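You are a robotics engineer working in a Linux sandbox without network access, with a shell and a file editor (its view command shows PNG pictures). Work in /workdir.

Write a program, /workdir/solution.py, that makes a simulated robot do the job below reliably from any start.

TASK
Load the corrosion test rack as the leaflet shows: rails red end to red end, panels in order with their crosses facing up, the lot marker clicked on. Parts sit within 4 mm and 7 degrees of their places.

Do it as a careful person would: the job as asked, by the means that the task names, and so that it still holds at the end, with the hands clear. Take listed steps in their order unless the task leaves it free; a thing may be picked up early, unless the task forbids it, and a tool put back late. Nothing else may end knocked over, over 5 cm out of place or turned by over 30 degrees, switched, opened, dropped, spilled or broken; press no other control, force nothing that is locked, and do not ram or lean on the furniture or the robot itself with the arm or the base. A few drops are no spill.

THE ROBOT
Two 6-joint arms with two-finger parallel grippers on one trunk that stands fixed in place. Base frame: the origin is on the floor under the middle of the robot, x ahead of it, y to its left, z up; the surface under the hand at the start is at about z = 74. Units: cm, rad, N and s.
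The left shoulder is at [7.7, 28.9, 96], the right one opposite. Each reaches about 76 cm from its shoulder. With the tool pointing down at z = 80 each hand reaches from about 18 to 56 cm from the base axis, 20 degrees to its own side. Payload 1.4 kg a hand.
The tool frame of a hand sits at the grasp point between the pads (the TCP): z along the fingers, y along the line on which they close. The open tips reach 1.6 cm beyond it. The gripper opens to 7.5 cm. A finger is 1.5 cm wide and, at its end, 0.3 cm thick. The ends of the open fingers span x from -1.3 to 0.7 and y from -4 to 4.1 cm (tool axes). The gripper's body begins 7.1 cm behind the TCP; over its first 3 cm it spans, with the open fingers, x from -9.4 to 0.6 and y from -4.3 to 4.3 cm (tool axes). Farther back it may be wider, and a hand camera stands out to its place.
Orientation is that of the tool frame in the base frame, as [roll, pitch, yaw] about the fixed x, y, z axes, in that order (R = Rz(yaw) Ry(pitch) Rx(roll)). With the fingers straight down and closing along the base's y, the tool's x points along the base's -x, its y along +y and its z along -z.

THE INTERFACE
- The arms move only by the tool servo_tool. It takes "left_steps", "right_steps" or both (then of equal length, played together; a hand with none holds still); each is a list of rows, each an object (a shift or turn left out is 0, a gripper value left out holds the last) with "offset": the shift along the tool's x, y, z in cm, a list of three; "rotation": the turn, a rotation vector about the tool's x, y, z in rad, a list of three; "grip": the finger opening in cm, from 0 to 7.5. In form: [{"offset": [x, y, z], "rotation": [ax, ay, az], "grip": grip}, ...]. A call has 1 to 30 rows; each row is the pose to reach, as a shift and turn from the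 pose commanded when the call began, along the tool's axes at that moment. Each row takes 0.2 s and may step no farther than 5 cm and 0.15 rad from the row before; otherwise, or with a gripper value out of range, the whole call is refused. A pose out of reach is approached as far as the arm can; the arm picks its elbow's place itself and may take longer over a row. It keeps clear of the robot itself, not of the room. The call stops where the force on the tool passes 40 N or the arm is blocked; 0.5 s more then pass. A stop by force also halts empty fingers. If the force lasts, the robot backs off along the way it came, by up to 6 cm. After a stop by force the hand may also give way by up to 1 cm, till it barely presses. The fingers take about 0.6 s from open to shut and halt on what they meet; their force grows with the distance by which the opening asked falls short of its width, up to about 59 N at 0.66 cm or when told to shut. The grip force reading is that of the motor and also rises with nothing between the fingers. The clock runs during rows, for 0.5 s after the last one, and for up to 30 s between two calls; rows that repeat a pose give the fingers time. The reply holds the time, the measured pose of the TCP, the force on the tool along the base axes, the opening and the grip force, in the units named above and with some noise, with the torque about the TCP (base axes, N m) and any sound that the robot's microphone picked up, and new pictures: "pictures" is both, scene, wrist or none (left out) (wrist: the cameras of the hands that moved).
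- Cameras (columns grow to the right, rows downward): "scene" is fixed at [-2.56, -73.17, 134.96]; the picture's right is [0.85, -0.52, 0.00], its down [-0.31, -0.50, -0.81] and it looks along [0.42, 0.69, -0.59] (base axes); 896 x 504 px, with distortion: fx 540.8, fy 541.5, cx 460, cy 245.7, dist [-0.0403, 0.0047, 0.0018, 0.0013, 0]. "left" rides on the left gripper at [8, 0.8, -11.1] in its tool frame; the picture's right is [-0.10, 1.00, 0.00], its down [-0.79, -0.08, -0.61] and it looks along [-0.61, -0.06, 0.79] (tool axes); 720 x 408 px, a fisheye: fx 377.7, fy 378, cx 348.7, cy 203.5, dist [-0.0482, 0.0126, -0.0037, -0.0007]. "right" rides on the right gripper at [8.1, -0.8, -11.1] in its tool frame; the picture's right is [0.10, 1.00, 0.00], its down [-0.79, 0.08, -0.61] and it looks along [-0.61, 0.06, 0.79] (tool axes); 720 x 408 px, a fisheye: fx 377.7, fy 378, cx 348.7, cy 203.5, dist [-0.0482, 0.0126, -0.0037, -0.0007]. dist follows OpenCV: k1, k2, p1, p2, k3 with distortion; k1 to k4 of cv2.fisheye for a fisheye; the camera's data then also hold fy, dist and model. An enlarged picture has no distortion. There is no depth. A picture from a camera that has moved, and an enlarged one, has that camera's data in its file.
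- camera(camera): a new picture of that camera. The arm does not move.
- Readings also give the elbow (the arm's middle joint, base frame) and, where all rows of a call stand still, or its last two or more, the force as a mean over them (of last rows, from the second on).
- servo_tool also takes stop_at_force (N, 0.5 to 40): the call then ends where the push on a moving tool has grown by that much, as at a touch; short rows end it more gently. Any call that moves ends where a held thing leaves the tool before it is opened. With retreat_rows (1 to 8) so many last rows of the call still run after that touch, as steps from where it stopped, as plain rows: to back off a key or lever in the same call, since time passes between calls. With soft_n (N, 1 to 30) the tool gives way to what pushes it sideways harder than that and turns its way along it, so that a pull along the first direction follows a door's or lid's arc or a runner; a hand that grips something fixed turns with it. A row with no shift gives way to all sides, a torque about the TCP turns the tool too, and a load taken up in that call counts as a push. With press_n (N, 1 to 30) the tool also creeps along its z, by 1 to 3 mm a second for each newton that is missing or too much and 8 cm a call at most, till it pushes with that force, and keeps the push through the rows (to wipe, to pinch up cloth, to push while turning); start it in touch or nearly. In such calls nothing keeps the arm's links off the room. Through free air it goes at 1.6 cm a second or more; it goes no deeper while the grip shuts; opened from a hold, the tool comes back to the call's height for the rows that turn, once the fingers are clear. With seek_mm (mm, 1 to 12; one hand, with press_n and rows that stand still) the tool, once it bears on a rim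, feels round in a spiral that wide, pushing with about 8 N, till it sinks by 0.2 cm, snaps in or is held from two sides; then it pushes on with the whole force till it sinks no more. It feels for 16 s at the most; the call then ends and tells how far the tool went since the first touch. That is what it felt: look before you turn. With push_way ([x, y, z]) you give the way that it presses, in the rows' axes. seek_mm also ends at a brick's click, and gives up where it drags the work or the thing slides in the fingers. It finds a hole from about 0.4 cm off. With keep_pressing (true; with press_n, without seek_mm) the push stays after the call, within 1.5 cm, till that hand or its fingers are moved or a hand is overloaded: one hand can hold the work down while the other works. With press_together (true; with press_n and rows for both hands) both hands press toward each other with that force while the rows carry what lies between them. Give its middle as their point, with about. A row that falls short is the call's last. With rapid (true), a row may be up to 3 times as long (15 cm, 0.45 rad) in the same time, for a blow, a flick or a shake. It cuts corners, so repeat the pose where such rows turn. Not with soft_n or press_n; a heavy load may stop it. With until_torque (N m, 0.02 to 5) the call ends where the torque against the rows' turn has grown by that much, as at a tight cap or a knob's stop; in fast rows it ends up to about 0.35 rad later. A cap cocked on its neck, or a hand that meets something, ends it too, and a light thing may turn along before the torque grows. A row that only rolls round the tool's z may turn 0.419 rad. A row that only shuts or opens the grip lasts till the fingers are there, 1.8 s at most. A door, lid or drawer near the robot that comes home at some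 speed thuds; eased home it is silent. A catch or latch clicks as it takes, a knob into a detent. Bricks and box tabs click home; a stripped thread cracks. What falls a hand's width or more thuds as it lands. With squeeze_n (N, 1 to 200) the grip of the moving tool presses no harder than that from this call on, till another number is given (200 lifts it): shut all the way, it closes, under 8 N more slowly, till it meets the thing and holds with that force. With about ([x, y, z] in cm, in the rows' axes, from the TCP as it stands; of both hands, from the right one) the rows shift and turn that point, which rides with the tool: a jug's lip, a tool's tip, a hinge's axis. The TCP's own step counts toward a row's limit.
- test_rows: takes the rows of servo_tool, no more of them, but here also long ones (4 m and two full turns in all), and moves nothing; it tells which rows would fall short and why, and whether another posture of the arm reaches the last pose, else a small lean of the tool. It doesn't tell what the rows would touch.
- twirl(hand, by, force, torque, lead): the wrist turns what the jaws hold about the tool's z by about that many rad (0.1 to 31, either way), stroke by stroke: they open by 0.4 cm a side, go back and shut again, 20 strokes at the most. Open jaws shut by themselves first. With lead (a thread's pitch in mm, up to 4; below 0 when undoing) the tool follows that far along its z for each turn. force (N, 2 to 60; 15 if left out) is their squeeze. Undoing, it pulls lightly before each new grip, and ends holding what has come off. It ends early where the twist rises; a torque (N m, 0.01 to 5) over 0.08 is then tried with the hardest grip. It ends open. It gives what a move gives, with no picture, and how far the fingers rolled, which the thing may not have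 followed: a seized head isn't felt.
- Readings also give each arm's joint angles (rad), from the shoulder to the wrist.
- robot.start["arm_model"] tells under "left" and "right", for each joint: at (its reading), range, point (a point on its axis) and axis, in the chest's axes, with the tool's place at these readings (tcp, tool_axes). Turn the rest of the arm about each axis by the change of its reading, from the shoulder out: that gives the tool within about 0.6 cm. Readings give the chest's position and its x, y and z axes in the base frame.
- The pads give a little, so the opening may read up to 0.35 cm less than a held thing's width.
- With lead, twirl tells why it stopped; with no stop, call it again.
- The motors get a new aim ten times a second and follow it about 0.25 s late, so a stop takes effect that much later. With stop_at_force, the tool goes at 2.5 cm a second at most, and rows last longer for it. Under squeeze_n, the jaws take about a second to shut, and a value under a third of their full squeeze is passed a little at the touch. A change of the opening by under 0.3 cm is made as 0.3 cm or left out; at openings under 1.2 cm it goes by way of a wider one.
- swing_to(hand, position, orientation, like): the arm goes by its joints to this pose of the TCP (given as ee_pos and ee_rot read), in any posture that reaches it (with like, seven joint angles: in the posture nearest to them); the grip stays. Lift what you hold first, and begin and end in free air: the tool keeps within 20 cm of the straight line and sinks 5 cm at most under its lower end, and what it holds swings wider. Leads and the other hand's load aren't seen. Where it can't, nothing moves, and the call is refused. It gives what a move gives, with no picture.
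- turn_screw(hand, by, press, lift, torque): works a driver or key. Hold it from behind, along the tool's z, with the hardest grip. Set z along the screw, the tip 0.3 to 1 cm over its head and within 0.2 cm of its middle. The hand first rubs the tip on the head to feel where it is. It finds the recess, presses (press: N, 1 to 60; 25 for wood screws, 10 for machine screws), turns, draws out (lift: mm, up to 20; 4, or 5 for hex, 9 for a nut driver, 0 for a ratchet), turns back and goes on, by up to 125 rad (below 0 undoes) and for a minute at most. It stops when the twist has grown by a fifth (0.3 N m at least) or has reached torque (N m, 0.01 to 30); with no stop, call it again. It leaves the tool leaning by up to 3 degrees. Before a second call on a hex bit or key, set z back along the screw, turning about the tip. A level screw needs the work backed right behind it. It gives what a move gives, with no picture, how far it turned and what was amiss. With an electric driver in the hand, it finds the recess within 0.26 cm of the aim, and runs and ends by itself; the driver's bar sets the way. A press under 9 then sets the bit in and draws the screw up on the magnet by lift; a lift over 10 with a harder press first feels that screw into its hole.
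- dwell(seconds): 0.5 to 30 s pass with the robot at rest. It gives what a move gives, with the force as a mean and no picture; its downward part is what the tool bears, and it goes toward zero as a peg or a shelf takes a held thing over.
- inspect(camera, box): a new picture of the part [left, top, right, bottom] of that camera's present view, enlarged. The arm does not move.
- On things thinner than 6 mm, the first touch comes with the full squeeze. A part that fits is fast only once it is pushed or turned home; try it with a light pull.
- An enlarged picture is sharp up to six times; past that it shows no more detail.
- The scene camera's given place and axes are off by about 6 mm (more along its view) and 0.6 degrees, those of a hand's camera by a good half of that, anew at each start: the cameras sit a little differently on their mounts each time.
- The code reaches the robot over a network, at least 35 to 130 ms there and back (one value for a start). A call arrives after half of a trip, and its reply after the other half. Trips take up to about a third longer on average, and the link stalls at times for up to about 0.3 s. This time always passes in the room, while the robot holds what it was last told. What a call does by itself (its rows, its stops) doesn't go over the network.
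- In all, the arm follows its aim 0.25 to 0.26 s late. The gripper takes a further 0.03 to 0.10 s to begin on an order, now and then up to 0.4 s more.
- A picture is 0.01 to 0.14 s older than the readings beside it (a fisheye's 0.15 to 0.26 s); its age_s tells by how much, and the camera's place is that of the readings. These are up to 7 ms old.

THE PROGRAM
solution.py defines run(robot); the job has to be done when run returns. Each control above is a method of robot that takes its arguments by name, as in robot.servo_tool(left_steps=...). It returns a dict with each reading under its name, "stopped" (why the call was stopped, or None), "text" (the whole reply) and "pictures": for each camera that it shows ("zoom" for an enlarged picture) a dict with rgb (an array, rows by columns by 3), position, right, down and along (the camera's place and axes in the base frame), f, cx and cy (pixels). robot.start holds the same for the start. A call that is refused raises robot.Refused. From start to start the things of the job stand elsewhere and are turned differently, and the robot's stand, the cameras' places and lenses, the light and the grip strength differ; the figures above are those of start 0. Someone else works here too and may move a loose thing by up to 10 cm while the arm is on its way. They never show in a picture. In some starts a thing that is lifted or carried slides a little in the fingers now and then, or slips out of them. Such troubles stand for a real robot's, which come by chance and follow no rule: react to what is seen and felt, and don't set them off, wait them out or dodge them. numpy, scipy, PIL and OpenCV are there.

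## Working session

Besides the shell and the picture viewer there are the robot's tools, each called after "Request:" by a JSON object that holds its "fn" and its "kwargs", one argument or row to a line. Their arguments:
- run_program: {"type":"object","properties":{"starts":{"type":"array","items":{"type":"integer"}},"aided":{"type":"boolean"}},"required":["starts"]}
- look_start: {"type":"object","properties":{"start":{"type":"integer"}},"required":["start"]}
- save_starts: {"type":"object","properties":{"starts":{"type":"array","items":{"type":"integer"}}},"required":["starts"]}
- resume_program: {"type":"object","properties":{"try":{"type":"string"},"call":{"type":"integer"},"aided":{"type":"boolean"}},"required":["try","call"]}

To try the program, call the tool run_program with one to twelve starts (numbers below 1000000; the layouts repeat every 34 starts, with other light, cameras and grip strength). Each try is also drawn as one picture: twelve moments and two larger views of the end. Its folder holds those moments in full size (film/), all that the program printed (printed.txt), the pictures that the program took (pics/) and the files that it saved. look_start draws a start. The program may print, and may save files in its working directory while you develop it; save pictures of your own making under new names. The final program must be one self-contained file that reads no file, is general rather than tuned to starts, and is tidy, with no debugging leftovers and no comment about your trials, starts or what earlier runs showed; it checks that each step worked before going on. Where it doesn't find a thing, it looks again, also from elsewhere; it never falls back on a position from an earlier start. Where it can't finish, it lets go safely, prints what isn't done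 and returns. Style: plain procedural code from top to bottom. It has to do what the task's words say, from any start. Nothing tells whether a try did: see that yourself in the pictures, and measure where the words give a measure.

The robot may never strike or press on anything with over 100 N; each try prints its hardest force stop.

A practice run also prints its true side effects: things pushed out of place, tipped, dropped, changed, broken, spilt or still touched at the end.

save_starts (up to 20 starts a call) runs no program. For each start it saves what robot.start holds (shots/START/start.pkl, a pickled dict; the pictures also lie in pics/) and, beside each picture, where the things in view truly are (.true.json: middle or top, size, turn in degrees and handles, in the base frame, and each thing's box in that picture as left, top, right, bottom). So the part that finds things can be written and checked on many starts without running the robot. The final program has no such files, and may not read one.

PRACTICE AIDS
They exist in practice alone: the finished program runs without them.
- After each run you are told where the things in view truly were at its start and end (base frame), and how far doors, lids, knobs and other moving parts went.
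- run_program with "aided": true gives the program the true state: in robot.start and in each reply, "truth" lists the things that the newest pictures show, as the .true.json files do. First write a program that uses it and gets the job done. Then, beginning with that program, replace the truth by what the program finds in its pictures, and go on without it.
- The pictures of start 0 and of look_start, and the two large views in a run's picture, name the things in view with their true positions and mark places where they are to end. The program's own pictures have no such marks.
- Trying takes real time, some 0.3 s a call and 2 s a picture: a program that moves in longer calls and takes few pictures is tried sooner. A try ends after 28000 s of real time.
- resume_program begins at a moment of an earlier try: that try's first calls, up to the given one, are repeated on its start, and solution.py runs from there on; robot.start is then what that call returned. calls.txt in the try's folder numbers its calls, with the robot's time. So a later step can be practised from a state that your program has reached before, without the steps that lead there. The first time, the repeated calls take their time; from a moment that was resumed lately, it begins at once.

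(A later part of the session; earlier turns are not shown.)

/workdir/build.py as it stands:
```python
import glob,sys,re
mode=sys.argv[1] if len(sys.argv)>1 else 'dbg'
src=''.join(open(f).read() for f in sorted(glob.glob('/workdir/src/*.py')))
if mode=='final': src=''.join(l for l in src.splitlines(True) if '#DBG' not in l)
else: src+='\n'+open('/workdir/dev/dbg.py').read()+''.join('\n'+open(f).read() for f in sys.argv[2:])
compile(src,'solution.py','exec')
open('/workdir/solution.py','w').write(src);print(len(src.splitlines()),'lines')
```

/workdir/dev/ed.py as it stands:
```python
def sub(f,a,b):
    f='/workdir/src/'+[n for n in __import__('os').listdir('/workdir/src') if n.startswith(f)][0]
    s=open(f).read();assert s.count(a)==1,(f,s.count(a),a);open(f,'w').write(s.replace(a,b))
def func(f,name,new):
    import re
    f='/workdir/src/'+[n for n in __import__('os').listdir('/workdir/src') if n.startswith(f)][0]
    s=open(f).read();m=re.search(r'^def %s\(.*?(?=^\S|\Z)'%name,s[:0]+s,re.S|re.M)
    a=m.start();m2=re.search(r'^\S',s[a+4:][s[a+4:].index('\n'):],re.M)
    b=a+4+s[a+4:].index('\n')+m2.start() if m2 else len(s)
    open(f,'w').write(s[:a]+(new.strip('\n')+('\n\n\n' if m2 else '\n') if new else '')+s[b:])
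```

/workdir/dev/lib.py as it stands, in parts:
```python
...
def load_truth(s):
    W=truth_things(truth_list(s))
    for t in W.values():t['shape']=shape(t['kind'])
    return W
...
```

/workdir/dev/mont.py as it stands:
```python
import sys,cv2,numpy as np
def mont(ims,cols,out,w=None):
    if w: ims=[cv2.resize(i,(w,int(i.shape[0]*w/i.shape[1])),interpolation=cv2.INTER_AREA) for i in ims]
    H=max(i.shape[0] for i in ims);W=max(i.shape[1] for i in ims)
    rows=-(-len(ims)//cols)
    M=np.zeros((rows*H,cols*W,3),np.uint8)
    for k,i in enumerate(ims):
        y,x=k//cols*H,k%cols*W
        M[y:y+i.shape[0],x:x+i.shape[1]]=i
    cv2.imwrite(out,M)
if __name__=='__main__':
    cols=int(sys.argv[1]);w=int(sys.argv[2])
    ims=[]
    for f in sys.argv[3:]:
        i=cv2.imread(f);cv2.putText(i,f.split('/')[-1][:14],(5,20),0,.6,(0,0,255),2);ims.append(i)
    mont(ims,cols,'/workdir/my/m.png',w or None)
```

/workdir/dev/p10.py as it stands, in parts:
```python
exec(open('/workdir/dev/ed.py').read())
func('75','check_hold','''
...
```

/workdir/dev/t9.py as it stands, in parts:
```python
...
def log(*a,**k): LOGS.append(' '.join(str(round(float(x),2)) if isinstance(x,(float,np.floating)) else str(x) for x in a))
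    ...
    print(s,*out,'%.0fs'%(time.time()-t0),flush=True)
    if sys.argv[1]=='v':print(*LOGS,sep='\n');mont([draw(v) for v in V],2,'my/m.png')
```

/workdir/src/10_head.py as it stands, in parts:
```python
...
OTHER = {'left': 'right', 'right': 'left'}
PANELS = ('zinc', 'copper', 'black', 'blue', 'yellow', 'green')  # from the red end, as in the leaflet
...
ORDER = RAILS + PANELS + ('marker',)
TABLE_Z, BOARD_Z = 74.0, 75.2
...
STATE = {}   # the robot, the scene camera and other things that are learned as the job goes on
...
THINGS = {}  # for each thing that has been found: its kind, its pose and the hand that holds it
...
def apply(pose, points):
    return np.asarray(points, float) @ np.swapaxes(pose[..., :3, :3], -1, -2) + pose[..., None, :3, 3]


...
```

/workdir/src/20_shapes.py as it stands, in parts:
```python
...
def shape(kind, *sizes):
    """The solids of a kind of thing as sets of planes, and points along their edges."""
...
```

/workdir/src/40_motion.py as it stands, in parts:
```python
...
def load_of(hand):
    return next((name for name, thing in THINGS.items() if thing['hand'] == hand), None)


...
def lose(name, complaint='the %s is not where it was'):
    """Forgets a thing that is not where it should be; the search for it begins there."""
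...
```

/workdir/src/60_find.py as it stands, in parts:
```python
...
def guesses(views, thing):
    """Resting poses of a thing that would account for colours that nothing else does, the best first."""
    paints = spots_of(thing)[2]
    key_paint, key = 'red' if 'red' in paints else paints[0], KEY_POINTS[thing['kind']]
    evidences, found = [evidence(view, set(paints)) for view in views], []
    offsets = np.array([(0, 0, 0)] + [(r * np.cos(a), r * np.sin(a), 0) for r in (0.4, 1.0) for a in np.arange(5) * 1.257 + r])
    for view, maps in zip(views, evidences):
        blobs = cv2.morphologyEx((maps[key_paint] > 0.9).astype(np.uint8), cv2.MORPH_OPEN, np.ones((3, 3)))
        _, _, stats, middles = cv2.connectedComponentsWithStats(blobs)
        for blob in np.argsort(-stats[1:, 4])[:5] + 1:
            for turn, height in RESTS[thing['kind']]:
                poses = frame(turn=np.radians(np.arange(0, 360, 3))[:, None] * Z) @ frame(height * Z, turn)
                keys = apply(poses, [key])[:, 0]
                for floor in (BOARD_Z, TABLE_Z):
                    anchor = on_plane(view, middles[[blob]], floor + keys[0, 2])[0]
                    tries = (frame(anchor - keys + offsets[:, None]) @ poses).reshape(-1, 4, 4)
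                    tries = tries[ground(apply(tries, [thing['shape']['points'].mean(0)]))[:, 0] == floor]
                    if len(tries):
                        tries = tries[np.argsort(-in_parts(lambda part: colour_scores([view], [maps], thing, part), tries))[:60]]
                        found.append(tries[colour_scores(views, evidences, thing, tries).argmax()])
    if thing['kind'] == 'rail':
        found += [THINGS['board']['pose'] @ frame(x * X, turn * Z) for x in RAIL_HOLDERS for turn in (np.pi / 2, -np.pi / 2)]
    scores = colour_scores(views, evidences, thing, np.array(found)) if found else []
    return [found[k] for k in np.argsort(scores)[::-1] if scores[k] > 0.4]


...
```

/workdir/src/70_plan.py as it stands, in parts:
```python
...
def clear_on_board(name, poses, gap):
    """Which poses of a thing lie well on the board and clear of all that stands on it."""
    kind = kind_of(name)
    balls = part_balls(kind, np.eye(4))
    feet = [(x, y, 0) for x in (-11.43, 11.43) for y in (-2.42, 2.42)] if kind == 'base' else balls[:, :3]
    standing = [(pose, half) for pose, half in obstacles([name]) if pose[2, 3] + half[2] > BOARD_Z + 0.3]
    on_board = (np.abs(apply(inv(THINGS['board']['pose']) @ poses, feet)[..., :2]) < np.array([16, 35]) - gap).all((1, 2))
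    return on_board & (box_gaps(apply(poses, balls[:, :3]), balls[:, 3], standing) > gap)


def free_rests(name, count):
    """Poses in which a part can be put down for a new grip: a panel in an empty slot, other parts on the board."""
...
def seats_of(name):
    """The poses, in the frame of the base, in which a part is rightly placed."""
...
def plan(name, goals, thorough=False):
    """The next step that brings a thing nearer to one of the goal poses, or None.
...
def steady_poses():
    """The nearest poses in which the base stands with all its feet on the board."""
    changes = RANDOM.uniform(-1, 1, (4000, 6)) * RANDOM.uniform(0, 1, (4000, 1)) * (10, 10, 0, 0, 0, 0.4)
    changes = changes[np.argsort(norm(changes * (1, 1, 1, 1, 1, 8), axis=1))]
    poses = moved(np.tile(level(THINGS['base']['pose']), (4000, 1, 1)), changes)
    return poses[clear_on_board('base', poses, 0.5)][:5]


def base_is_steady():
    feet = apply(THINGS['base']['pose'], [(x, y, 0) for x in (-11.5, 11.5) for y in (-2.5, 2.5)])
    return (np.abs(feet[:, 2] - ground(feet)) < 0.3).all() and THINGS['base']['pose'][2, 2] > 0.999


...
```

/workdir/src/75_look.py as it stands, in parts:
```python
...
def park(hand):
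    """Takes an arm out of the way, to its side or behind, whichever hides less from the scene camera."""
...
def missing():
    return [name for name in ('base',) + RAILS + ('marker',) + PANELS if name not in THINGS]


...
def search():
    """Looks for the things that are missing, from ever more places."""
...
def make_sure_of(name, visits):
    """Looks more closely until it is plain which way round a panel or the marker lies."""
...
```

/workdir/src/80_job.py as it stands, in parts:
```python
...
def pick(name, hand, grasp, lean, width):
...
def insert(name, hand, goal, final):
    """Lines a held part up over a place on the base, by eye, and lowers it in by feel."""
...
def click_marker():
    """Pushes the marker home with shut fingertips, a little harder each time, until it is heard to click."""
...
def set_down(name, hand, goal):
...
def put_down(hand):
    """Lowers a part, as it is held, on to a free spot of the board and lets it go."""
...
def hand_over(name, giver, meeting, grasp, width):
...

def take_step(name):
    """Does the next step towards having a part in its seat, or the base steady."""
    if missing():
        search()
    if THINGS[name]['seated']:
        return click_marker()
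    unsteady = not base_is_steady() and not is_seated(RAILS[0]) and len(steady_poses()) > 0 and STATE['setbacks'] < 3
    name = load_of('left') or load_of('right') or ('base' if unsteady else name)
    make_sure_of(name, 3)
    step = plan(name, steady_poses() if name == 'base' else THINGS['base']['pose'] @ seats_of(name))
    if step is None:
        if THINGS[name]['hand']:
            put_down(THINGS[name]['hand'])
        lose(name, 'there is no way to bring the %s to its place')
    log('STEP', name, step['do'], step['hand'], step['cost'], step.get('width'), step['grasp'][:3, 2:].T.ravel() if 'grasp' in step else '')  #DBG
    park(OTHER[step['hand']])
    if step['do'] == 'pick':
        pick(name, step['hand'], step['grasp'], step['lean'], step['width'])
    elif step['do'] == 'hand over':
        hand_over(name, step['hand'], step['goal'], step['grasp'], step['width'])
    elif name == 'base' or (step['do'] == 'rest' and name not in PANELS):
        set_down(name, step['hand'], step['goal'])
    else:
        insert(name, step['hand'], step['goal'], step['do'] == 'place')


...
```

View /workdir/runs/021_start47/film.png

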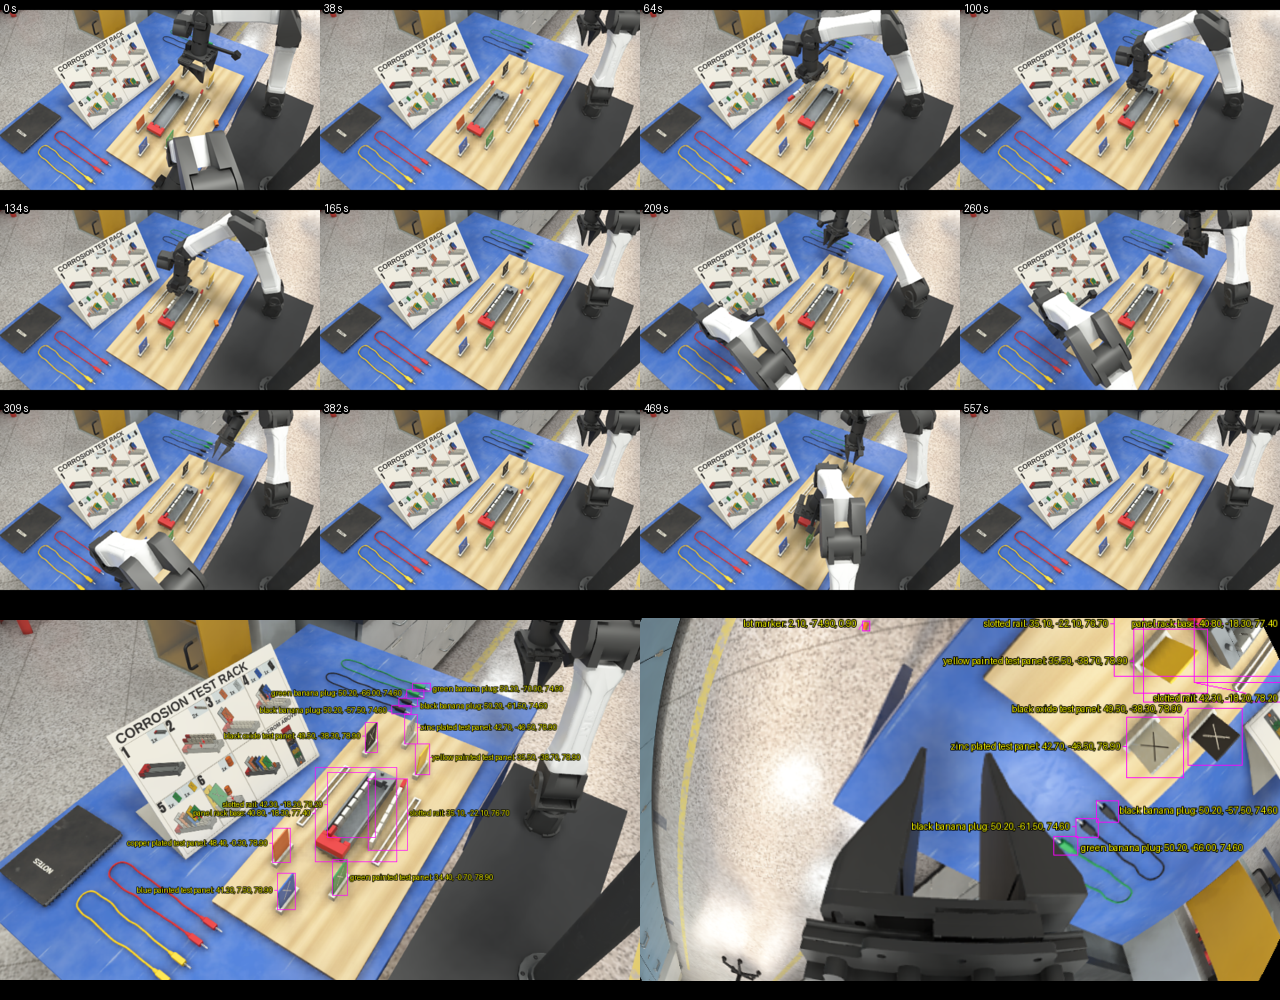

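```bash
cd /workdir; python3 - <<'EOF'
import cv2,glob,numpy as np
fs=sorted(glob.glob('runs/021_start47/film/*.png'))[:6]
ims=[]
for f in fs:
    im=cv2.imread(f);h,w=im.shape[:2];x,y=int(w*216/320),int(h*(123-10)/180)
    c=cv2.resize(im[y-40:y+40,x-40:x+40],None,fx=3,fy=3,interpolation=cv2.INTER_CUBIC);cv2.putText(c,f[-10:-4],(3,18),0,.6,(0,0,255),2);ims.append(c)
print(im.shape);cv2.imwrite('my/m.png',np.hstack(ims))
EOF
grep -n 'thud' runs/021_start47/log.txt | cut -c1-150; grep -i 'marker' layouts.txt | awk '{print NR-1, $3,$4,$5,$9}' | tr '\n' ';'
```

```text
(400, 640, 3)
201: 138.0   servo right 2 F [1.5 0.9 0.2] op 0.72 lag [-0.02  0.11 -0.02  0.75  0.06  0.13] TEXT heard: thud, thud, thud
0 [27.3, -44.2, 76.1] -47.0;1 [43.9, -34.7, 76.1] 103.0;2 [28.5, -39.3, 76.1] 97.0;3 [44.0, -39.5, 76.1] -134.0;4 [25.0, -45.2, 76.1] 155.0;5 [29.5, -34.6, 76.1] -53.0;6 [26.0, -22.9, 74.9] -149.0;7 [24.4, -45.7, 76.1] -124.0;8 [41.1, -44.7, 76.1] 55.0;9 [26.0, -47.0, 76.1] -74.0;10 [31.1, -47.5, 76.1] 3.0;11 [32.7, -48.7, 76.1] -155.0;12 [19.1, -18.5, 76.1] 5.0;13 [23.1, -20.0, 76.1] 171.0;14 [37.8, -44.7, 76.1] -10.0;15 [39.0, -55.0, 76.1] 59.0;16 [32.4, -47.7, 76.1] 2.0;17 [29.3, -44.4, 76.1] -10.0;18 [54.6, 12.9, 76.1] 149.0;19 [39.4, -57.9, 76.1] -68.0;20 [35.3, -31.0, 76.1] 13.0;21 [37.3, -48.2, 76.1] -2.0;22 [24.3, -4.9, 76.1] 124.0;23 [33.3, -35.8, 76.1] -150.0;24 [72.3, -24.3, 76.1] 84.0;25 [41.9, -39.4, 76.1] 18.0;26 [20.4, -10.7, 76.1] 76.0;27 [31.6, -54.9, 74.9] 89.0;28 [34.4, -41.8, 76.1] 0.0;29 [27.7, -39.2, 76.1] 73.0;30 [33.8, -13.2, 76.1] -44.0;31 [20.0, -30.0, 76.1] -2.0;32 [43.3, -54.1, 76.1] -24.0;33 [38.5, -47.7, 76.1] 3.0;
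```

View /workdir/my/m.png

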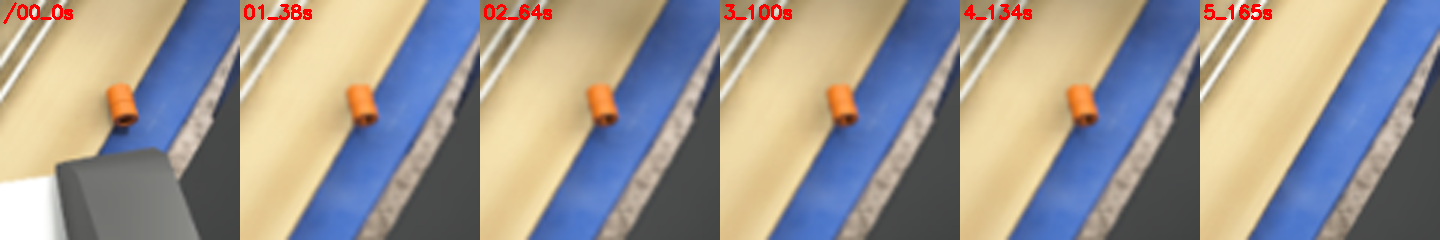

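```bash
cd /workdir; cat > dev/x30.py <<'EOF'
def run(robot):
    out = []
    for k in range(13):
        r = robot.camera(camera='scene'); T = r['truth']['things'] if isinstance(r['truth'], dict) else r['truth']
        out.append('%d:%s' % (r.get('time', k * 60), ','.join('%.2f' % x for t in T if 'marker' in t['name'] for x in t['centre'])))
        robot.dwell(seconds=30); robot.dwell(seconds=30)
    open('w.txt', 'w').write(' '.join(out))
EOF
cp dev/x30.py solution.py; ./ev 021 51 9 0 1 6 | cut -c1-130; grep 'THING marker\|guess marker' runs/021_start51/log.txt | head -9 | cut -c1-130
```

```text
636.6 s125r
636.6 s126rz
  match marker edges 0.24 0.32 85 [ 0.12 0.14 -0.01 -0.37 0.7 17.24]
639.4 s127r
639.4 s128rz
  match marker edges 0.47 0.52 84 [ 0.07 0.09 0. 0.01 -0.01 -0.81]
  STEP marker pick right 4.51 1.8 [ 0.64 0. 0.77 -0.52 0. -0.47]
645.3 s129r
  match marker edges 0.34 0.42 92 [ 0. -0.25 -0. 0.26 0.12 10.82]
  SETBACK the marker is not where it was 

  match marker edges 0.57 0.57 84 [ 0.08 0.02 -0. -0. -0. -1.64]
661.3 s138r
661.3 s139rz
  match marker edges 0.29 0.3 81 [-0.13 0.05 -0.01 -0. -0. -1.25]
  STEP marker pick right 0.39 1.8 [ 0.62 0. -0.79 -0.5 0. 0.79]
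666.8 s140r
  match marker edges 0.35 0.52 48 [-0.07 -0.48 -0.01 0.13 -0.01 4.07]
668.9 s141r
  match marker edges 0.41 0.43 48 [-0. -0. 0. -0. 0. 0.01]
  SETBACK the marker is not where it was 

  match marker edges 0.49 0.56 81 [ 0.05 0.09 -0.01 -0.01 -0. -3.74]
780.4 s195r
780.4 s196rz
  match marker edges 0.33 0.34 79 [ 0.05 -0.05 0. 0. 0. 1.33]
  STEP marker pick right 0.54 1.8 [ 0.62 0. -0.79 -0.5 0. 0.79]
787.0 s197r
  match marker edges 0.41 0.53 48 [-0.06 -0.56 -0. 0.15 0.01 -0.82]
789.1 s198r
  match marker edges 0.48 0.47 48 [ 0. -0.03 -0. 0. 0. 0.3 ]
  SETBACK the hand met something above the marker 

  15.8    guess marker [ 30.17 -45.56  75.98] [-0.26 -0.4   0.88] edges 0.57 colours 0.91
  15.8    guess marker [ 30.02 -45.96  75.31] [-0. -0.  1.] edges 0.36 colours 0.7
  15.8    guess marker [ 30.   -45.96  75.31] [-0. -0.  1.] edges 0.38 colours 0.67
  15.8 THING marker [ 30.17 -45.57  75.98] [-96.05 117.93  10.72] False [-1. -1.]
 652.2    guess marker [ 30.19 -45.56  75.98] [ 0.25  0.41 -0.88] edges 0.55 colours 0.97
 652.2    guess marker [ 30.05 -46.12  75.3 ] [-0. -0.  1.] edges 0.36 colours 0.72
 652.2    guess marker [ 30.05 -46.12  75.3 ] [-0.  0.  1.] edges 0.36 colours 0.66
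 678.2    guess marker [ 30.18 -45.54  75.98] [-0.23 -0.42  0.88] edges 0.55 colours 0.96
 678.2    guess marker [ 30.05 -46.06  75.3 ] [-0. -0.  1.] edges 0.37 colours 0.79
```

Request:
{"fn": "run_program", "kwargs": {
  "starts": [13,47,12,26],
  "aided": true
}}

```text
start 13: the program ran to its end; ended at 797 s after 39 calls; force stops 0; side effects: none; picture: runs/022_start13/film.png
truly, at the start (base frame, cm): panel rack base middle [42.7, -13.0, 77.4], turned -88.0 degrees; slotted rail middle [35.1, -22.1, 76.7], turned 97.0 degrees; slotted rail middle [50.4, -19.2, 76.7], turned 92.0 degrees; zinc plated test panel middle [42.7, -46.5, 78.9], turned -178.0 degrees; copper plated test panel middle [48.4, -0.3, 78.9], turned 2.0 degrees; black oxide test panel middle [49.5, -38.3, 78.9], turned -178.0 degrees; blue painted test panel middle [41.2, 7.5, 78.9], turned -178.0 degrees; yellow painted test panel middle [35.5, -38.7, 78.9], turned 2.0 degrees; green painted test panel middle [34.4, -0.7, 78.9], turned -178.0 degrees; lot marker middle [23.1, -20.0, 76.1], turned 171.0 degrees; corrosion test kit board middle [38.9, -19.6, 75.3], turned -88.0 degrees; yellow banana plug middle [50.2, 28.0, 74.6], turned -90.0 degrees; yellow banana plug middle [50.2, 32.0, 74.6], turned -90.0 degrees; red banana plug middle [50.2, 23.5, 74.6], turned -90.0 degrees; red banana plug middle [50.2, 19.5, 74.6], turned -90.0 degrees; leaflet middle [71.9, -10.6, 87.3], turned -98.0 degrees
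truly, at the end (base frame, cm): panel rack base middle [42.7, -13.0, 77.4], turned -88.0 degrees; slotted rail middle [35.1, -22.1, 76.7], turned 97.0 degrees; slotted rail middle [50.4, -19.2, 76.7], turned 92.0 degrees; zinc plated test panel middle [42.7, -46.5, 78.9], turned -178.0 degrees; copper plated test panel middle [48.4, -0.3, 78.9], turned 2.0 degrees; black oxide test panel middle [49.5, -38.3, 78.9], turned -178.0 degrees; blue painted test panel middle [41.2, 7.5, 78.9], turned -178.0 degrees; yellow painted test panel middle [35.5, -38.7, 78.9], turned 2.0 degrees; green painted test panel middle [34.4, -0.7, 78.9], turned -178.0 degrees; lot marker middle [23.1, -20.0, 76.1], turned 171.0 degrees; corrosion test kit board middle [38.9, -19.6, 75.3], turned -88.0 degrees; yellow banana plug middle [50.2, 28.0, 74.6], turned -90.0 degrees; red banana plug middle [50.2, 23.5, 74.6], turned -90.0 degrees; yellow banana plug middle [50.2, 32.0, 74.6], turned -90.0 degrees; red banana plug middle [50.2, 19.5, 74.6], turned -90.0 degrees; yellow test lead middle [65.6, 30.0, 74.3]

start 47: the program ran to its end; ended at 796 s after 39 calls; force stops 0; side effects: none; picture: runs/022_start47/film.png
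truly, at the start (base frame, cm): panel rack base middle [42.7, -13.0, 77.4], turned -88.0 degrees; slotted rail middle [35.1, -22.1, 76.7], turned 97.0 degrees; slotted rail middle [50.4, -19.2, 76.7], turned 92.0 degrees; zinc plated test panel middle [42.7, -46.5, 78.9], turned -178.0 degrees; copper plated test panel middle [48.4, -0.3, 78.9], turned 2.0 degrees; black oxide test panel middle [49.5, -38.3, 78.9], turned -178.0 degrees; blue painted test panel middle [41.2, 7.5, 78.9], turned -178.0 degrees; yellow painted test panel middle [35.5, -38.7, 78.9], turned 2.0 degrees; green painted test panel middle [34.4, -0.7, 78.9], turned -178.0 degrees; lot marker middle [23.1, -20.0, 76.1], turned 171.0 degrees; corrosion test kit board middle [38.9, -19.6, 75.3], turned -88.0 degrees; red banana plug middle [50.2, 23.5, 74.6], turned -90.0 degrees; yellow banana plug middle [50.2, 28.0, 74.6], turned -90.0 degrees; red banana plug middle [50.2, 19.5, 74.6], turned -90.0 degrees; yellow banana plug middle [50.2, 32.0, 74.6], turned -90.0 degrees; leaflet middle [71.9, -10.6, 87.3], turned -98.0 degrees
truly, at the end (base frame, cm): panel rack base middle [42.7, -13.0, 77.4], turned -88.0 degrees; slotted rail middle [35.1, -22.1, 76.7], turned 97.0 degrees; slotted rail middle [50.4, -19.2, 76.7], turned 92.0 degrees; zinc plated test panel middle [42.7, -46.5, 78.9], turned -178.0 degrees; copper plated test panel middle [48.4, -0.3, 78.9], turned 2.0 degrees; black oxide test panel middle [49.5, -38.3, 78.9], turned -178.0 degrees; blue painted test panel middle [41.2, 7.5, 78.9], turned -178.0 degrees; yellow painted test panel middle [35.5, -38.7, 78.9], turned 2.0 degrees; green painted test panel middle [34.4, -0.7, 78.9], turned -178.0 degrees; lot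 marker middle [23.1, -20.0, 76.1], turned 171.0 degrees; corrosion test kit board middle [38.9, -19.6, 75.3], turned -88.0 degrees; red banana plug middle [50.2, 23.5, 74.6], turned -90.0 degrees; red banana plug middle [50.2, 19.5, 74.6], turned -90.0 degrees; yellow banana plug middle [50.2, 28.0, 74.6], turned -90.0 degrees; yellow banana plug middle [50.2, 32.0, 74.6], turned -90.0 degrees; leaflet middle [71.9, -10.6, 87.3], turned -98.0 degrees

start 12: the program ran to its end; ended at 795 s after 39 calls; force stops 0; side effects: none; picture: runs/022_start12/film.png
truly, at the start (base frame, cm): panel rack base middle [36.3, -14.2, 77.4], turned -88.0 degrees; slotted rail middle [26.8, -14.5, 76.7], turned -88.0 degrees; slotted rail middle [45.8, -13.8, 76.7], turned 92.0 degrees; zinc plated test panel middle [38.3, -41.1, 78.9], turned -178.0 degrees; copper plated test panel middle [43.6, 5.1, 78.9], turned 2.0 degrees; black oxide test panel middle [45.0, -32.9, 78.9], turned -178.0 degrees; blue painted test panel middle [36.3, 12.8, 78.9], turned -178.0 degrees; yellow painted test panel middle [31.0, -33.4, 78.9], turned 2.0 degrees; green painted test panel middle [29.6, 4.6, 78.9], turned -178.0 degrees; lot marker middle [19.1, -18.5, 76.1], turned 5.0 degrees; corrosion test kit board middle [34.3, -14.3, 75.3], turned -88.0 degrees; leaflet middle [63.3, -14.7, 87.3], turned -89.0 degrees; red banana plug middle [45.2, 24.5, 74.6], turned -90.0 degrees; red banana plug middle [45.2, 28.5, 74.6], turned -90.0 degrees; yellow banana plug middle [45.2, 33.0, 74.6], turned -90.0 degrees; yellow banana plug middle [45.2, 37.0, 74.6], turned -90.0 degrees
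truly, at the end (base frame, cm): panel rack base middle [36.3, -14.2, 77.4], turned -88.0 degrees; slotted rail middle [26.8, -14.5, 76.7], turned -88.0 degrees; slotted rail middle [45.8, -13.8, 76.7], turned 92.0 degrees; zinc plated test panel middle [38.3, -41.1, 78.9], turned -178.0 degrees; copper plated test panel middle [43.6, 5.1, 78.9], turned 2.0 degrees; black oxide test panel middle [45.0, -32.9, 78.9], turned -178.0 degrees; blue painted test panel middle [36.3, 12.8, 78.9], turned -178.0 degrees; yellow painted test panel middle [31.0, -33.4, 78.9], turned 2.0 degrees; green painted test panel middle [29.6, 4.6, 78.9], turned -178.0 degrees; lot marker middle [19.1, -18.5, 76.1], turned 5.0 degrees; corrosion test kit board middle [34.3, -14.3, 75.3], turned -88.0 degrees; leaflet middle [63.3, -14.7, 87.3], turned -89.0 degrees; red banana plug middle [45.2, 24.5, 74.6], turned -90.0 degrees; red banana plug middle [45.2, 28.5, 74.6], turned -90.0 degrees; yellow banana plug middle [45.2, 33.0, 74.6], turned -90.0 degrees; yellow banana plug middle [45.2, 37.0, 74.6], turned -90.0 degrees

start 26: the program ran to its end; ended at 796 s after 39 calls; force stops 0; side effects: none; picture: runs/022_start26/film.png
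truly, at the start (base frame, cm): panel rack base middle [36.5, -9.0, 77.4], turned -90.0 degrees; slotted rail middle [27.0, -9.0, 76.7], turned -90.0 degrees; slotted rail middle [46.0, -9.0, 76.7], turned 90.0 degrees; zinc plated test panel middle [37.5, -36.0, 78.9], turned 180.0 degrees; copper plated test panel middle [44.5, 10.0, 78.9], turned 0.0 degrees; black oxide test panel middle [44.5, -28.0, 78.9], turned 180.0 degrees; blue painted test panel middle [37.5, 18.0, 78.9], turned 180.0 degrees; yellow painted test panel middle [30.5, -28.0, 78.9], turned 0.0 degrees; green painted test panel middle [30.5, 10.0, 78.9], turned 180.0 degrees; lot marker middle [20.4, -10.7, 76.1], turned 76.0 degrees; corrosion test kit board middle [34.5, -9.0, 75.3], turned -90.0 degrees; red banana plug middle [45.2, 29.5, 74.6], turned -90.0 degrees; red banana plug middle [45.2, 33.5, 74.6], turned -90.0 degrees; yellow banana plug middle [45.2, 38.0, 74.6], turned -90.0 degrees; yellow banana plug middle [45.2, 42.0, 74.6], turned -90.0 degrees; red test lead middle [60.6, 31.5, 74.3]
truly, at the end (base frame, cm): panel rack base middle [36.5, -9.0, 77.4], turned -90.0 degrees; slotted rail middle [27.0, -9.0, 76.7], turned -90.0 degrees; slotted rail middle [46.0, -9.0, 76.7], turned 90.0 degrees; zinc plated test panel middle [37.5, -36.0, 78.9], turned 180.0 degrees; copper plated test panel middle [44.5, 10.0, 78.9], turned 0.0 degrees; black oxide test panel middle [44.5, -28.0, 78.9], turned 180.0 degrees; blue painted test panel middle [37.5, 18.0, 78.9], turned 180.0 degrees; yellow painted test panel middle [30.5, -28.0, 78.9], turned 0.0 degrees; green painted test panel middle [30.5, 10.0, 78.9], turned 180.0 degrees; lot marker middle [20.4, -10.7, 76.1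], turned 76.0 degrees; corrosion test kit board middle [34.5, -9.0, 75.3], turned -90.0 degrees; red banana plug middle [45.2, 29.5, 74.6], turned -90.0 degrees; red banana plug middle [45.2, 33.5, 74.6], turned -90.0 degrees; yellow banana plug middle [45.2, 38.0, 74.6], turned -90.0 degrees; yellow banana plug middle [45.2, 42.0, 74.6], turned -90.0 degrees; red test lead middle [60.6, 31.5, 74.3]
```

```bash
cd /workdir; cat runs/022_start13/w.txt | cut -c1-300; echo; awk '$1>126 && $1<150' runs/021_start47/log.txt | grep 'servo\|stage\|grip\|snap' | cut -c1-120 | sed 's/cpu.*//'; grep -n 'snap' runs/021_start47/log.txt | sed 's/cpu.*//' | awk '{printf "%s:%s:%s%s ",$2,$4,$5,$6}' | cut -c1-700
```

```text
0:23.10,-20.00,76.10 60:23.10,-20.00,76.10 120:23.10,-20.00,76.10 180:23.10,-20.00,76.10 240:23.10,-20.00,76.10 300:23.10,-20.00,76.10 360:23.10,-20.00,76.10 420:23.10,-20.00,76.10 480:23.10,-20.00,76.10 540:23.10,-20.00,76.10 600:23.10,-20.00,76.10 660:23.10,-20.00,76.10 720:23.10,-20.00,76.10

 127.1   servo right 1 F [ 0.6  0.1 -2.6] op 0.72 lag [-0.12 -0.01 -0.22 -0.18  0.36  0.31]
 128.1   servo right 1 F [ 0.9 -0.7  0. ] op 0.72 lag [ 0.04  0.02  0.03 -0.05 -0.03  0.35]
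 129.1   servo right 1 F [-4.8 -1.2 -0.3] op 0.72 lag [ 0.05 -0.01  0.06  0.35 -0.19  0.05]
 129.1  snap 18 look right 
 129.1 stage 3 [-0.16  0.02  0.1 ] [0.19 0.45 0.15] error 0.17
 130.5   servo right 1 F [-1.2  0.7 -0.5] op 0.72 lag [-0.01  0.03 -0.08  0.39 -0.01 -0.07]
 131.4   servo right 1 F [-4.8 -2.  -0.7] op 0.72 lag [ 0.01 -0.01  0.02  0.05 -0.08  0.04]
 132.4   servo right 1 F [ 0.1 -0.4  0.2] op 0.72 lag [ 0.06 -0.02  0.08  0.06 -0.19  0.04]
 132.4  snap 19 look right 
 132.4 stage 4 [0.06 0.07 0.1 ] [ 0.16  0.07 -0.01] error 0.09
 134.1   servo right 2 F [0.4 0.5 1.4] op 0.72 lag [ 0.07 -0.01  0.11  0.03  0.09  0.  ]
 135.4   servo right 3 F [ 0.1 -0.5  1.7] op 0.72 lag [-0.01 -0.04  0.06  0.07  0.02 -0.01]
 136.8   servo right 3 F [-0.8  1.2 -1.6] op 0.72 lag [-0.06  0.06 -0.07  0.13  0.02 -0.12]
 138.0   servo right 2 F [1.5 0.9 0.2] op 0.72 lag [-0.02  0.11 -0.02  0.75  0.06  0.13] TEXT heard: thud, thud, thud
 139.2   servo right 2 F [-3.2 -1.6  0.3] op 0.72 lag [-0.01  0.16 -0.02  0.56  0.3   0.05]
 140.3   servo right 2 F [0.1 0.  1.6] op 0.72 lag [-0.03  0.1   0.06  0.56  0.18  0.05]
 141.5   servo right 2 F [-0.1 -0.4  0.6] op 0.72 lag [-0.04  0.07  0.07  0.44  0.29  0.27]
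 142.7   servo right 2 F [ 0.2 -0.1  0.9] op 0.72 lag [-0.02  0.05  0.01  0.32  0.35  0.16]
 143.8   servo right 2 F [ 0.8 -0.1  1.4] op 0.72 lag [-0.05  0.03  0.09  0.27  0.29  0.16]
 143.8  snap 20 look right 
 145.8 grip right 1.45 None op 1.43 F [ 2.2 -0.3 -0.2] 0.1
 147.3   servo right 4 F [ 0.9  0.3 -1.2] op 1.43 lag [-0.13 -0.02 -0.11 -0.    0.1   0.  ]
 148.9   servo right 4 F [ 0.5 -0.2 -1.7] op 1.43 lag [-0.01 -0.01 -0.11  0.   -0.02  0.01]
 148.9  snap 21 look right 
 148.9  snap 22 zoom scene 
16.5:1:lookscene 16.5:2:zoomscene 16.5:3:zoomscene 16.5:4:zoomscene 42.8:5:lookright 45.1:6:lookright 51.4:7:lookright 57.4:8:lookright 66.8:9:lookright 72.6:10:lookscene 72.6:11:zoomscene 82.2:12:lookleft 99.7:13:lookright 101.6:14:lookright 111.7:15:lookleft 111.7:16:zoomleft 125.7:17:lookright 129.1:18:lookright 132.4:19:lookright 143.8:20:lookright 148.9:21:lookright 148.9:22:zoomscene 160.1:23:lookright 164.8:24:lookscene 164.8:25:zoomscene 170.0:26:lookright 170.0:27:zoomscene 174.1:28:lookright 174.1:29:zoomscene 177.4:30:lookright 177.4:31:zoomscene 187.9:32:lookleft 187.9:33:zoomscene 191.6:34:lookright 194.7:35:lookleft 194.7:36:zoomscene 197.5:37:lookright 197.5:38:zoomscene 205.0
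```

```bash
cd /workdir; ./sm 021 51:126 51:128 51:139 51:141; python3 - <<'EOF'
exec(open('/workdir/dev/lib.py').read())
for s in range(34):
    W=load_truth(s);p=(inv(W['board']['pose'])@W['marker']['pose'])[:3,3];d=min(16-abs(p[0]),35-abs(p[1]))
    if d<2.5:print(s,p,round(d,2),end='; ')
EOF
```

```text
6 [-18.52  -9.88  -0.3 ] -2.52; 9 [-13.43 -33.65   0.9 ] 1.35; 12 [-15.35  -3.68   0.9 ] 0.65; 13 [-15.86   0.03   0.9 ] 0.14; 16 [-10.51 -34.49   0.9 ] 0.51; 17 [ -6.68 -34.91   0.9 ] 0.09; 19 [ -5.15 -33.26   0.9 ] 1.74; 21 [-12.86 -34.18   0.9 ] 0.82; 22 [-15.46  -1.61   0.9 ] 0.54; 26 [-14.1  -1.7   0.9] 1.9; 27 [ -8.   -40.24  -0.3 ] -5.24; 30 [-14.51  -4.79   0.9 ] 1.49; 31 [-14.66 -25.98   0.9 ] 1.34; 33 [ -6.  -33.7   0.9] 1.3; 
```

View /workdir/my/m.png

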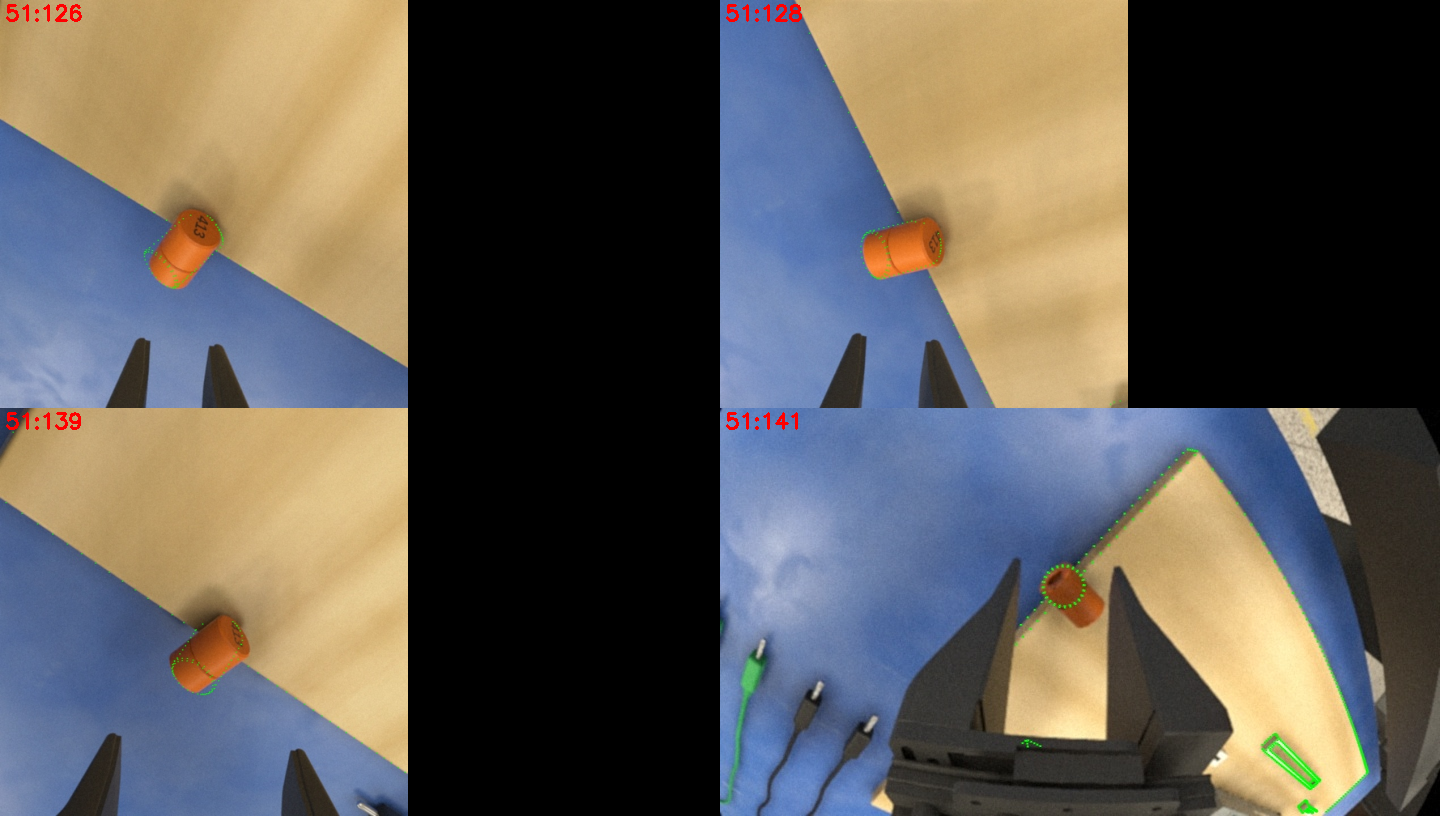

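```bash
cd /workdir; cat > dev/p11.py <<'EOF'
exec(open('/workdir/dev/ed.py').read())
func('60','ground','''
def inset(points):
    """How far points lie within the edge of the board."""
    return ((16, 35) - np.abs(apply(inv(THINGS['board']['pose']), points)[..., :2])).min(-1)


def ground(points):
    """The height of the board or the table under points."""
    return np.where(inset(points) > 0, BOARD_Z, TABLE_Z)
''')
sub('60',"""                    tries = tries[ground(apply(tries, [thing['shape']['points'].mean(0)]))[:, 0] == floor]
""","""                    within = inset(apply(tries, [thing['shape']['points'].mean(0)]))[:, 0]
                    tries = tries[within > -0.8 if floor == BOARD_Z else within < 0]
""")
sub('70',"""    on_board = (np.abs(apply(inv(THINGS['board']['pose']) @ poses, feet)[..., :2]) < np.array([16, 35]) - gap).all((1, 2))
    return on_board & (box_gaps""","""    return (inset(apply(poses, feet)) > gap).all(1) & (box_gaps""")
func('80','take_step','''
def most_urgent(name):
    """The thing to be handled next, and the poses to bring it to.

    Before the first rail goes in, the base has to stand firm and the marker must not teeter on the edge of the board."""
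    held, marker = load_of('left') or load_of('right'), THINGS['marker']['pose'][:3, 3]
    preparing = not held and name == ORDER[0] and STATE['setbacks'] < 3
    if name != 'marker' and (held == 'marker' or preparing and inset([marker])[0] < 0.4 and marker[2] > BOARD_Z + 0.5):
        return 'marker', free_rests('marker', 60)
    if held == 'base' or preparing and not base_is_steady() and len(steady_poses()):
        return 'base', steady_poses()
    return held or name, THINGS['base']['pose'] @ seats_of(held or name)


def take_step(due):
    """Does the next step towards having a part in its seat."""
    if missing():
        search()
    if THINGS[due]['seated']:
        return click_marker()
    name, goals = most_urgent(due)
    make_sure_of(name, 3)
    step = plan(name, goals)
    if step is None:
        if THINGS[name]['hand']:
            put_down(THINGS[name]['hand'])
        lose(name, 'there is no way to bring the %s to its place')
    log('STEP', name, step['do'], step['hand'], step['cost'], step.get('width'), step['grasp'][:3, 2:].T.ravel() if 'grasp' in step else '')  #DBG
    park(OTHER[step['hand']])
    if step['do'] == 'pick':
        pick(name, step['hand'], step['grasp'], step['lean'], step['width'])
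    elif step['do'] == 'hand over':
        hand_over(name, step['hand'], step['goal'], step['grasp'], step['width'])
    elif name in PANELS or (name == due and step['do'] == 'place'):
        insert(name, step['hand'], step['goal'], step['do'] == 'place')
    else:
        set_down(name, step['hand'], step['goal'])
''')
EOF
python3 dev/p11.py; python3 build.py dbg; python3 dev/t9.py q 6 12 13 16 17 22 27 21
```

```text
2104 lines
6 [0.67, 0.41 b1.3 v3 leaf0.72 11s
12 [0.66, 0.44 b0.9 v3 leaf0.71/0.6 13s
13 [0.58, 0.42 b2.6 v2 leaf0.76/0.5 black:0.0/180 MISSING-marker 9s
16 [0.66, 0.43 b1.8 v3 leaf0.72 11s
17 [0.73, 0.4 b1.0 v3 leaf0.57 MISSING-black 14s
22 [0.7, 0.41 b1.6 v3 leaf0.7/0.6 MISSING-marker 11s
27 [0.66, 0.38 b1.0 v3 leaf0.67/0.7 12s
21 [0.66, 0.4 b0.3 v3 leaf0.8 11s
```

```bash
cd /workdir; grep -c peck runs/021*/log.txt | tr '\n' ' '; echo; for s in 68; do awk '/STEP marker place/{f=1} f' runs/021_start$s/log.txt | grep 'STEP\|SETBACK\|ACC\|stage\|inserted\|peck\| hold ' | sed 's/  */ /g; s/baseerr.*//' | cut -c1-110 | head -48; done; ./ev 021 54 16 0
```

```text
runs/021_start43/log.txt:0 runs/021_start44/log.txt:2 runs/021_start47/log.txt:0 runs/021_start50/log.txt:7 runs/021_start51/log.txt:0 runs/021_start53/log.txt:0 runs/021_start54/log.txt:0 runs/021_start68/log.txt:15 
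 701.6 STEP marker place right 0.25 None 
 707.5 hold marker [ 0.03 -0. -0.24 0. -0.2 -0.01] spread 0.2 1
 707.5 ACC marker [ 0.02 -0.04 -0.03] tool [ 0.04 -0.03 -0.01] 
 707.5 stage 0 [-0.02 -0.14 4.22] [ 0.08 0.33 -0.06] error 0.14
 718.9 hold marker [ 0.05 0.01 -0.31 0. 0.56 -0.02] spread 0.05 2
 718.9 ACC marker [-0.03 -0.07 -0.04] tool [ 0.07 0.01 -0.05] 
 728.6 stage 1 [-0.03 -0.09 1.1 ] [-0.15 0.88 -0.02] error 0.11
 731.6 hold marker [ 0.06 -0. -0.3 0.01 0.53 -0.01] spread 0.2 1
 731.6 ACC marker [-0.05 -0.08 -0.07] tool [ 0.1 0.02 -0.04] 
 731.6 stage 2 [-0.09 -0.07 -0.02] [0.04 0.3 1.07] error 0.14
 735.6 hold marker [ 0.05 -0. -0.3 0.01 0.53 -0.01] spread 0.21 1
 735.6 ACC marker [-0.28 -0.17 -0.04] tool [ 0.14 0.22 -0.2 ] 
 735.6 stage 3 [ 0.02 -0.05 0.01] [-0.13 -0.25 -0.02] error 0.06
 738.5 peck 1 [ 0.27 -0.09 0.93] [0.03 0.07 0. ]
 744.6 peck 2 [0.28 0.02 0.93] [-0.11 -0.04 0. ]
 750.6 peck 3 [ 0.18 -0.09 0.91] [ 0.13 -0.05 0. ]
 756.6 peck 4 [ 0.36 -0.08 0.9 ] [-0.07 0.14 0. ]
 762.6 peck 5 [0.16 0.11 0.92] [-0.05 -0.17 0. ]
 768.6 peck 6 [ 0.2 -0.28 0.92] [0.17 0.1 0. ]
 774.6 peck 7 [ 0.37 -0.02 0.89] [-0.21 0.04 0. ]
 780.6 peck 8 [0. 0.05 0.92] [ 0.14 -0.18 0. ]
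 786.6 peck 9 [ 0.37 -0.3 0.9 ] [0.02 0.24 0. ]
 792.6 peck 10 [0.25 0.15 0.9 ] [-0.19 -0.17 0. ]
 798.6 hold marker [ 0.06 -0. -0.29 0. 0.52 -0.01] spread 0.21 1
 798.6 ACC marker [-0.25 -0.17 -0.05] tool [ 0.14 0.19 -0.19] 
 798.6 inserted [ 0.06 -0.17 1. ] [-0.07 -1.51 0.19]
 801.3 SETBACK the marker did not go in
 801.3 STEP marker place right 0.3 None 
 802.6 hold marker [ 0.05 -0. -0.28 0. 0.51 -0.01] spread 0.2 1
 802.6 ACC marker [-0.22 -0.17 -0. ] tool [ 0.11 0.17 -0.2 ] 
 802.6 stage 0 [-0.05 -0.09 3.75] [-0. 0.09 -1.11] error 0.11
 814.5 hold marker [-0.03 -0.02 -0.21 -0.01 0.72 -0. ] spread 0.05 2
 814.5 ACC marker [ 0.07 -0.07 -0.06] tool [ 0.08 -0.09 -0.02] 
 825.0 stage 1 [0.18 0.04 1.18] [-0.02 0.45 0.24] error 0.18
 828.0 hold marker [ 0. -0. -0.19 0. 0.69 -0.01] spread 0.21 1
 828.0 ACC marker [-0.09 -0.04 -0.03] tool [ 0.05 0.08 -0.04] 
 828.0 stage 2 [ 0.03 0.02 -0.08] [-0.04 0.08 0.57] error 0.04
 831.0 peck 1 [0.1 0.04 0.88] [0.04 0.07 0. ]
 837.0 peck 2 [0.13 0.08 0.85] [-0.11 -0.04 0. ]
 843.0 peck 3 [ 0.13 -0.19 0.88] [ 0.13 -0.05 0. ]
 849.0 peck 4 [ 0.39 -0.14 0.9 ] [-0.07 0.14 0. ]
 855.0 peck 5 [0.17 0.1 0.86] [-0.05 -0.17 0. ]
 862.2 hold marker [ 0.01 -0. -0.18 0. 0.68 -0.01] spread 0.2 1
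 862.2 ACC marker [-0.17 -0.08 -0.03] tool [ 0.09 0.14 -0.09] 
 862.2 inserted [-0.11 -0.05 0.12] [ 0.39 -0.28 0.02]
 867.6 STEP press right 3 0.16
410.5 s76l
410.5 s77lz
  match black edges 0.84 0.88 172 [ 0.01 -0.15 -0.01 -0.98 -0.05 -0.03]
  hold black [-0.1 -0.01 -0.2 0.1 0.73 -0.01] spread 0.08 2
  ACC black [0.11 0.08 0.06] tool [-0.1 -0.11 -0. ]
  stage 1 [ 0.54 -0.01 1.16] [-0.11 -1.33 -0.02] error 0.55
419.4 s78r
  match black edges 0.83 0.84 59 [-0.02 0. -0.01 0.05 0.08 0.04]
  hold black [-0.09 -0. -0.19 0.01 0.69 0. ] spread 0.42 1
  ACC black [ 0.08 0.08 -0.01] tool [-0.06 -0.08 0.06]
  stage 2 [-0.01 -0.07 -0.01] [-0.17 0.24 0.13] error 0.07
422.6 s79r
  match black edges 0.87 0.87 54 [-0. 0. -0. 0.01 -0.01 0.01]
  hold black [-0.09 0. -0.19 0.01 0.67 -0.01] spread 0.46 1
  ACC black [-0.09 0.11 0.04] tool [-0.12 0.09 0.04]
  inserted [-0.2 -0.05 1.58] [-0.3 1.19 0.21]
  SETBACK the black did not go in 
```

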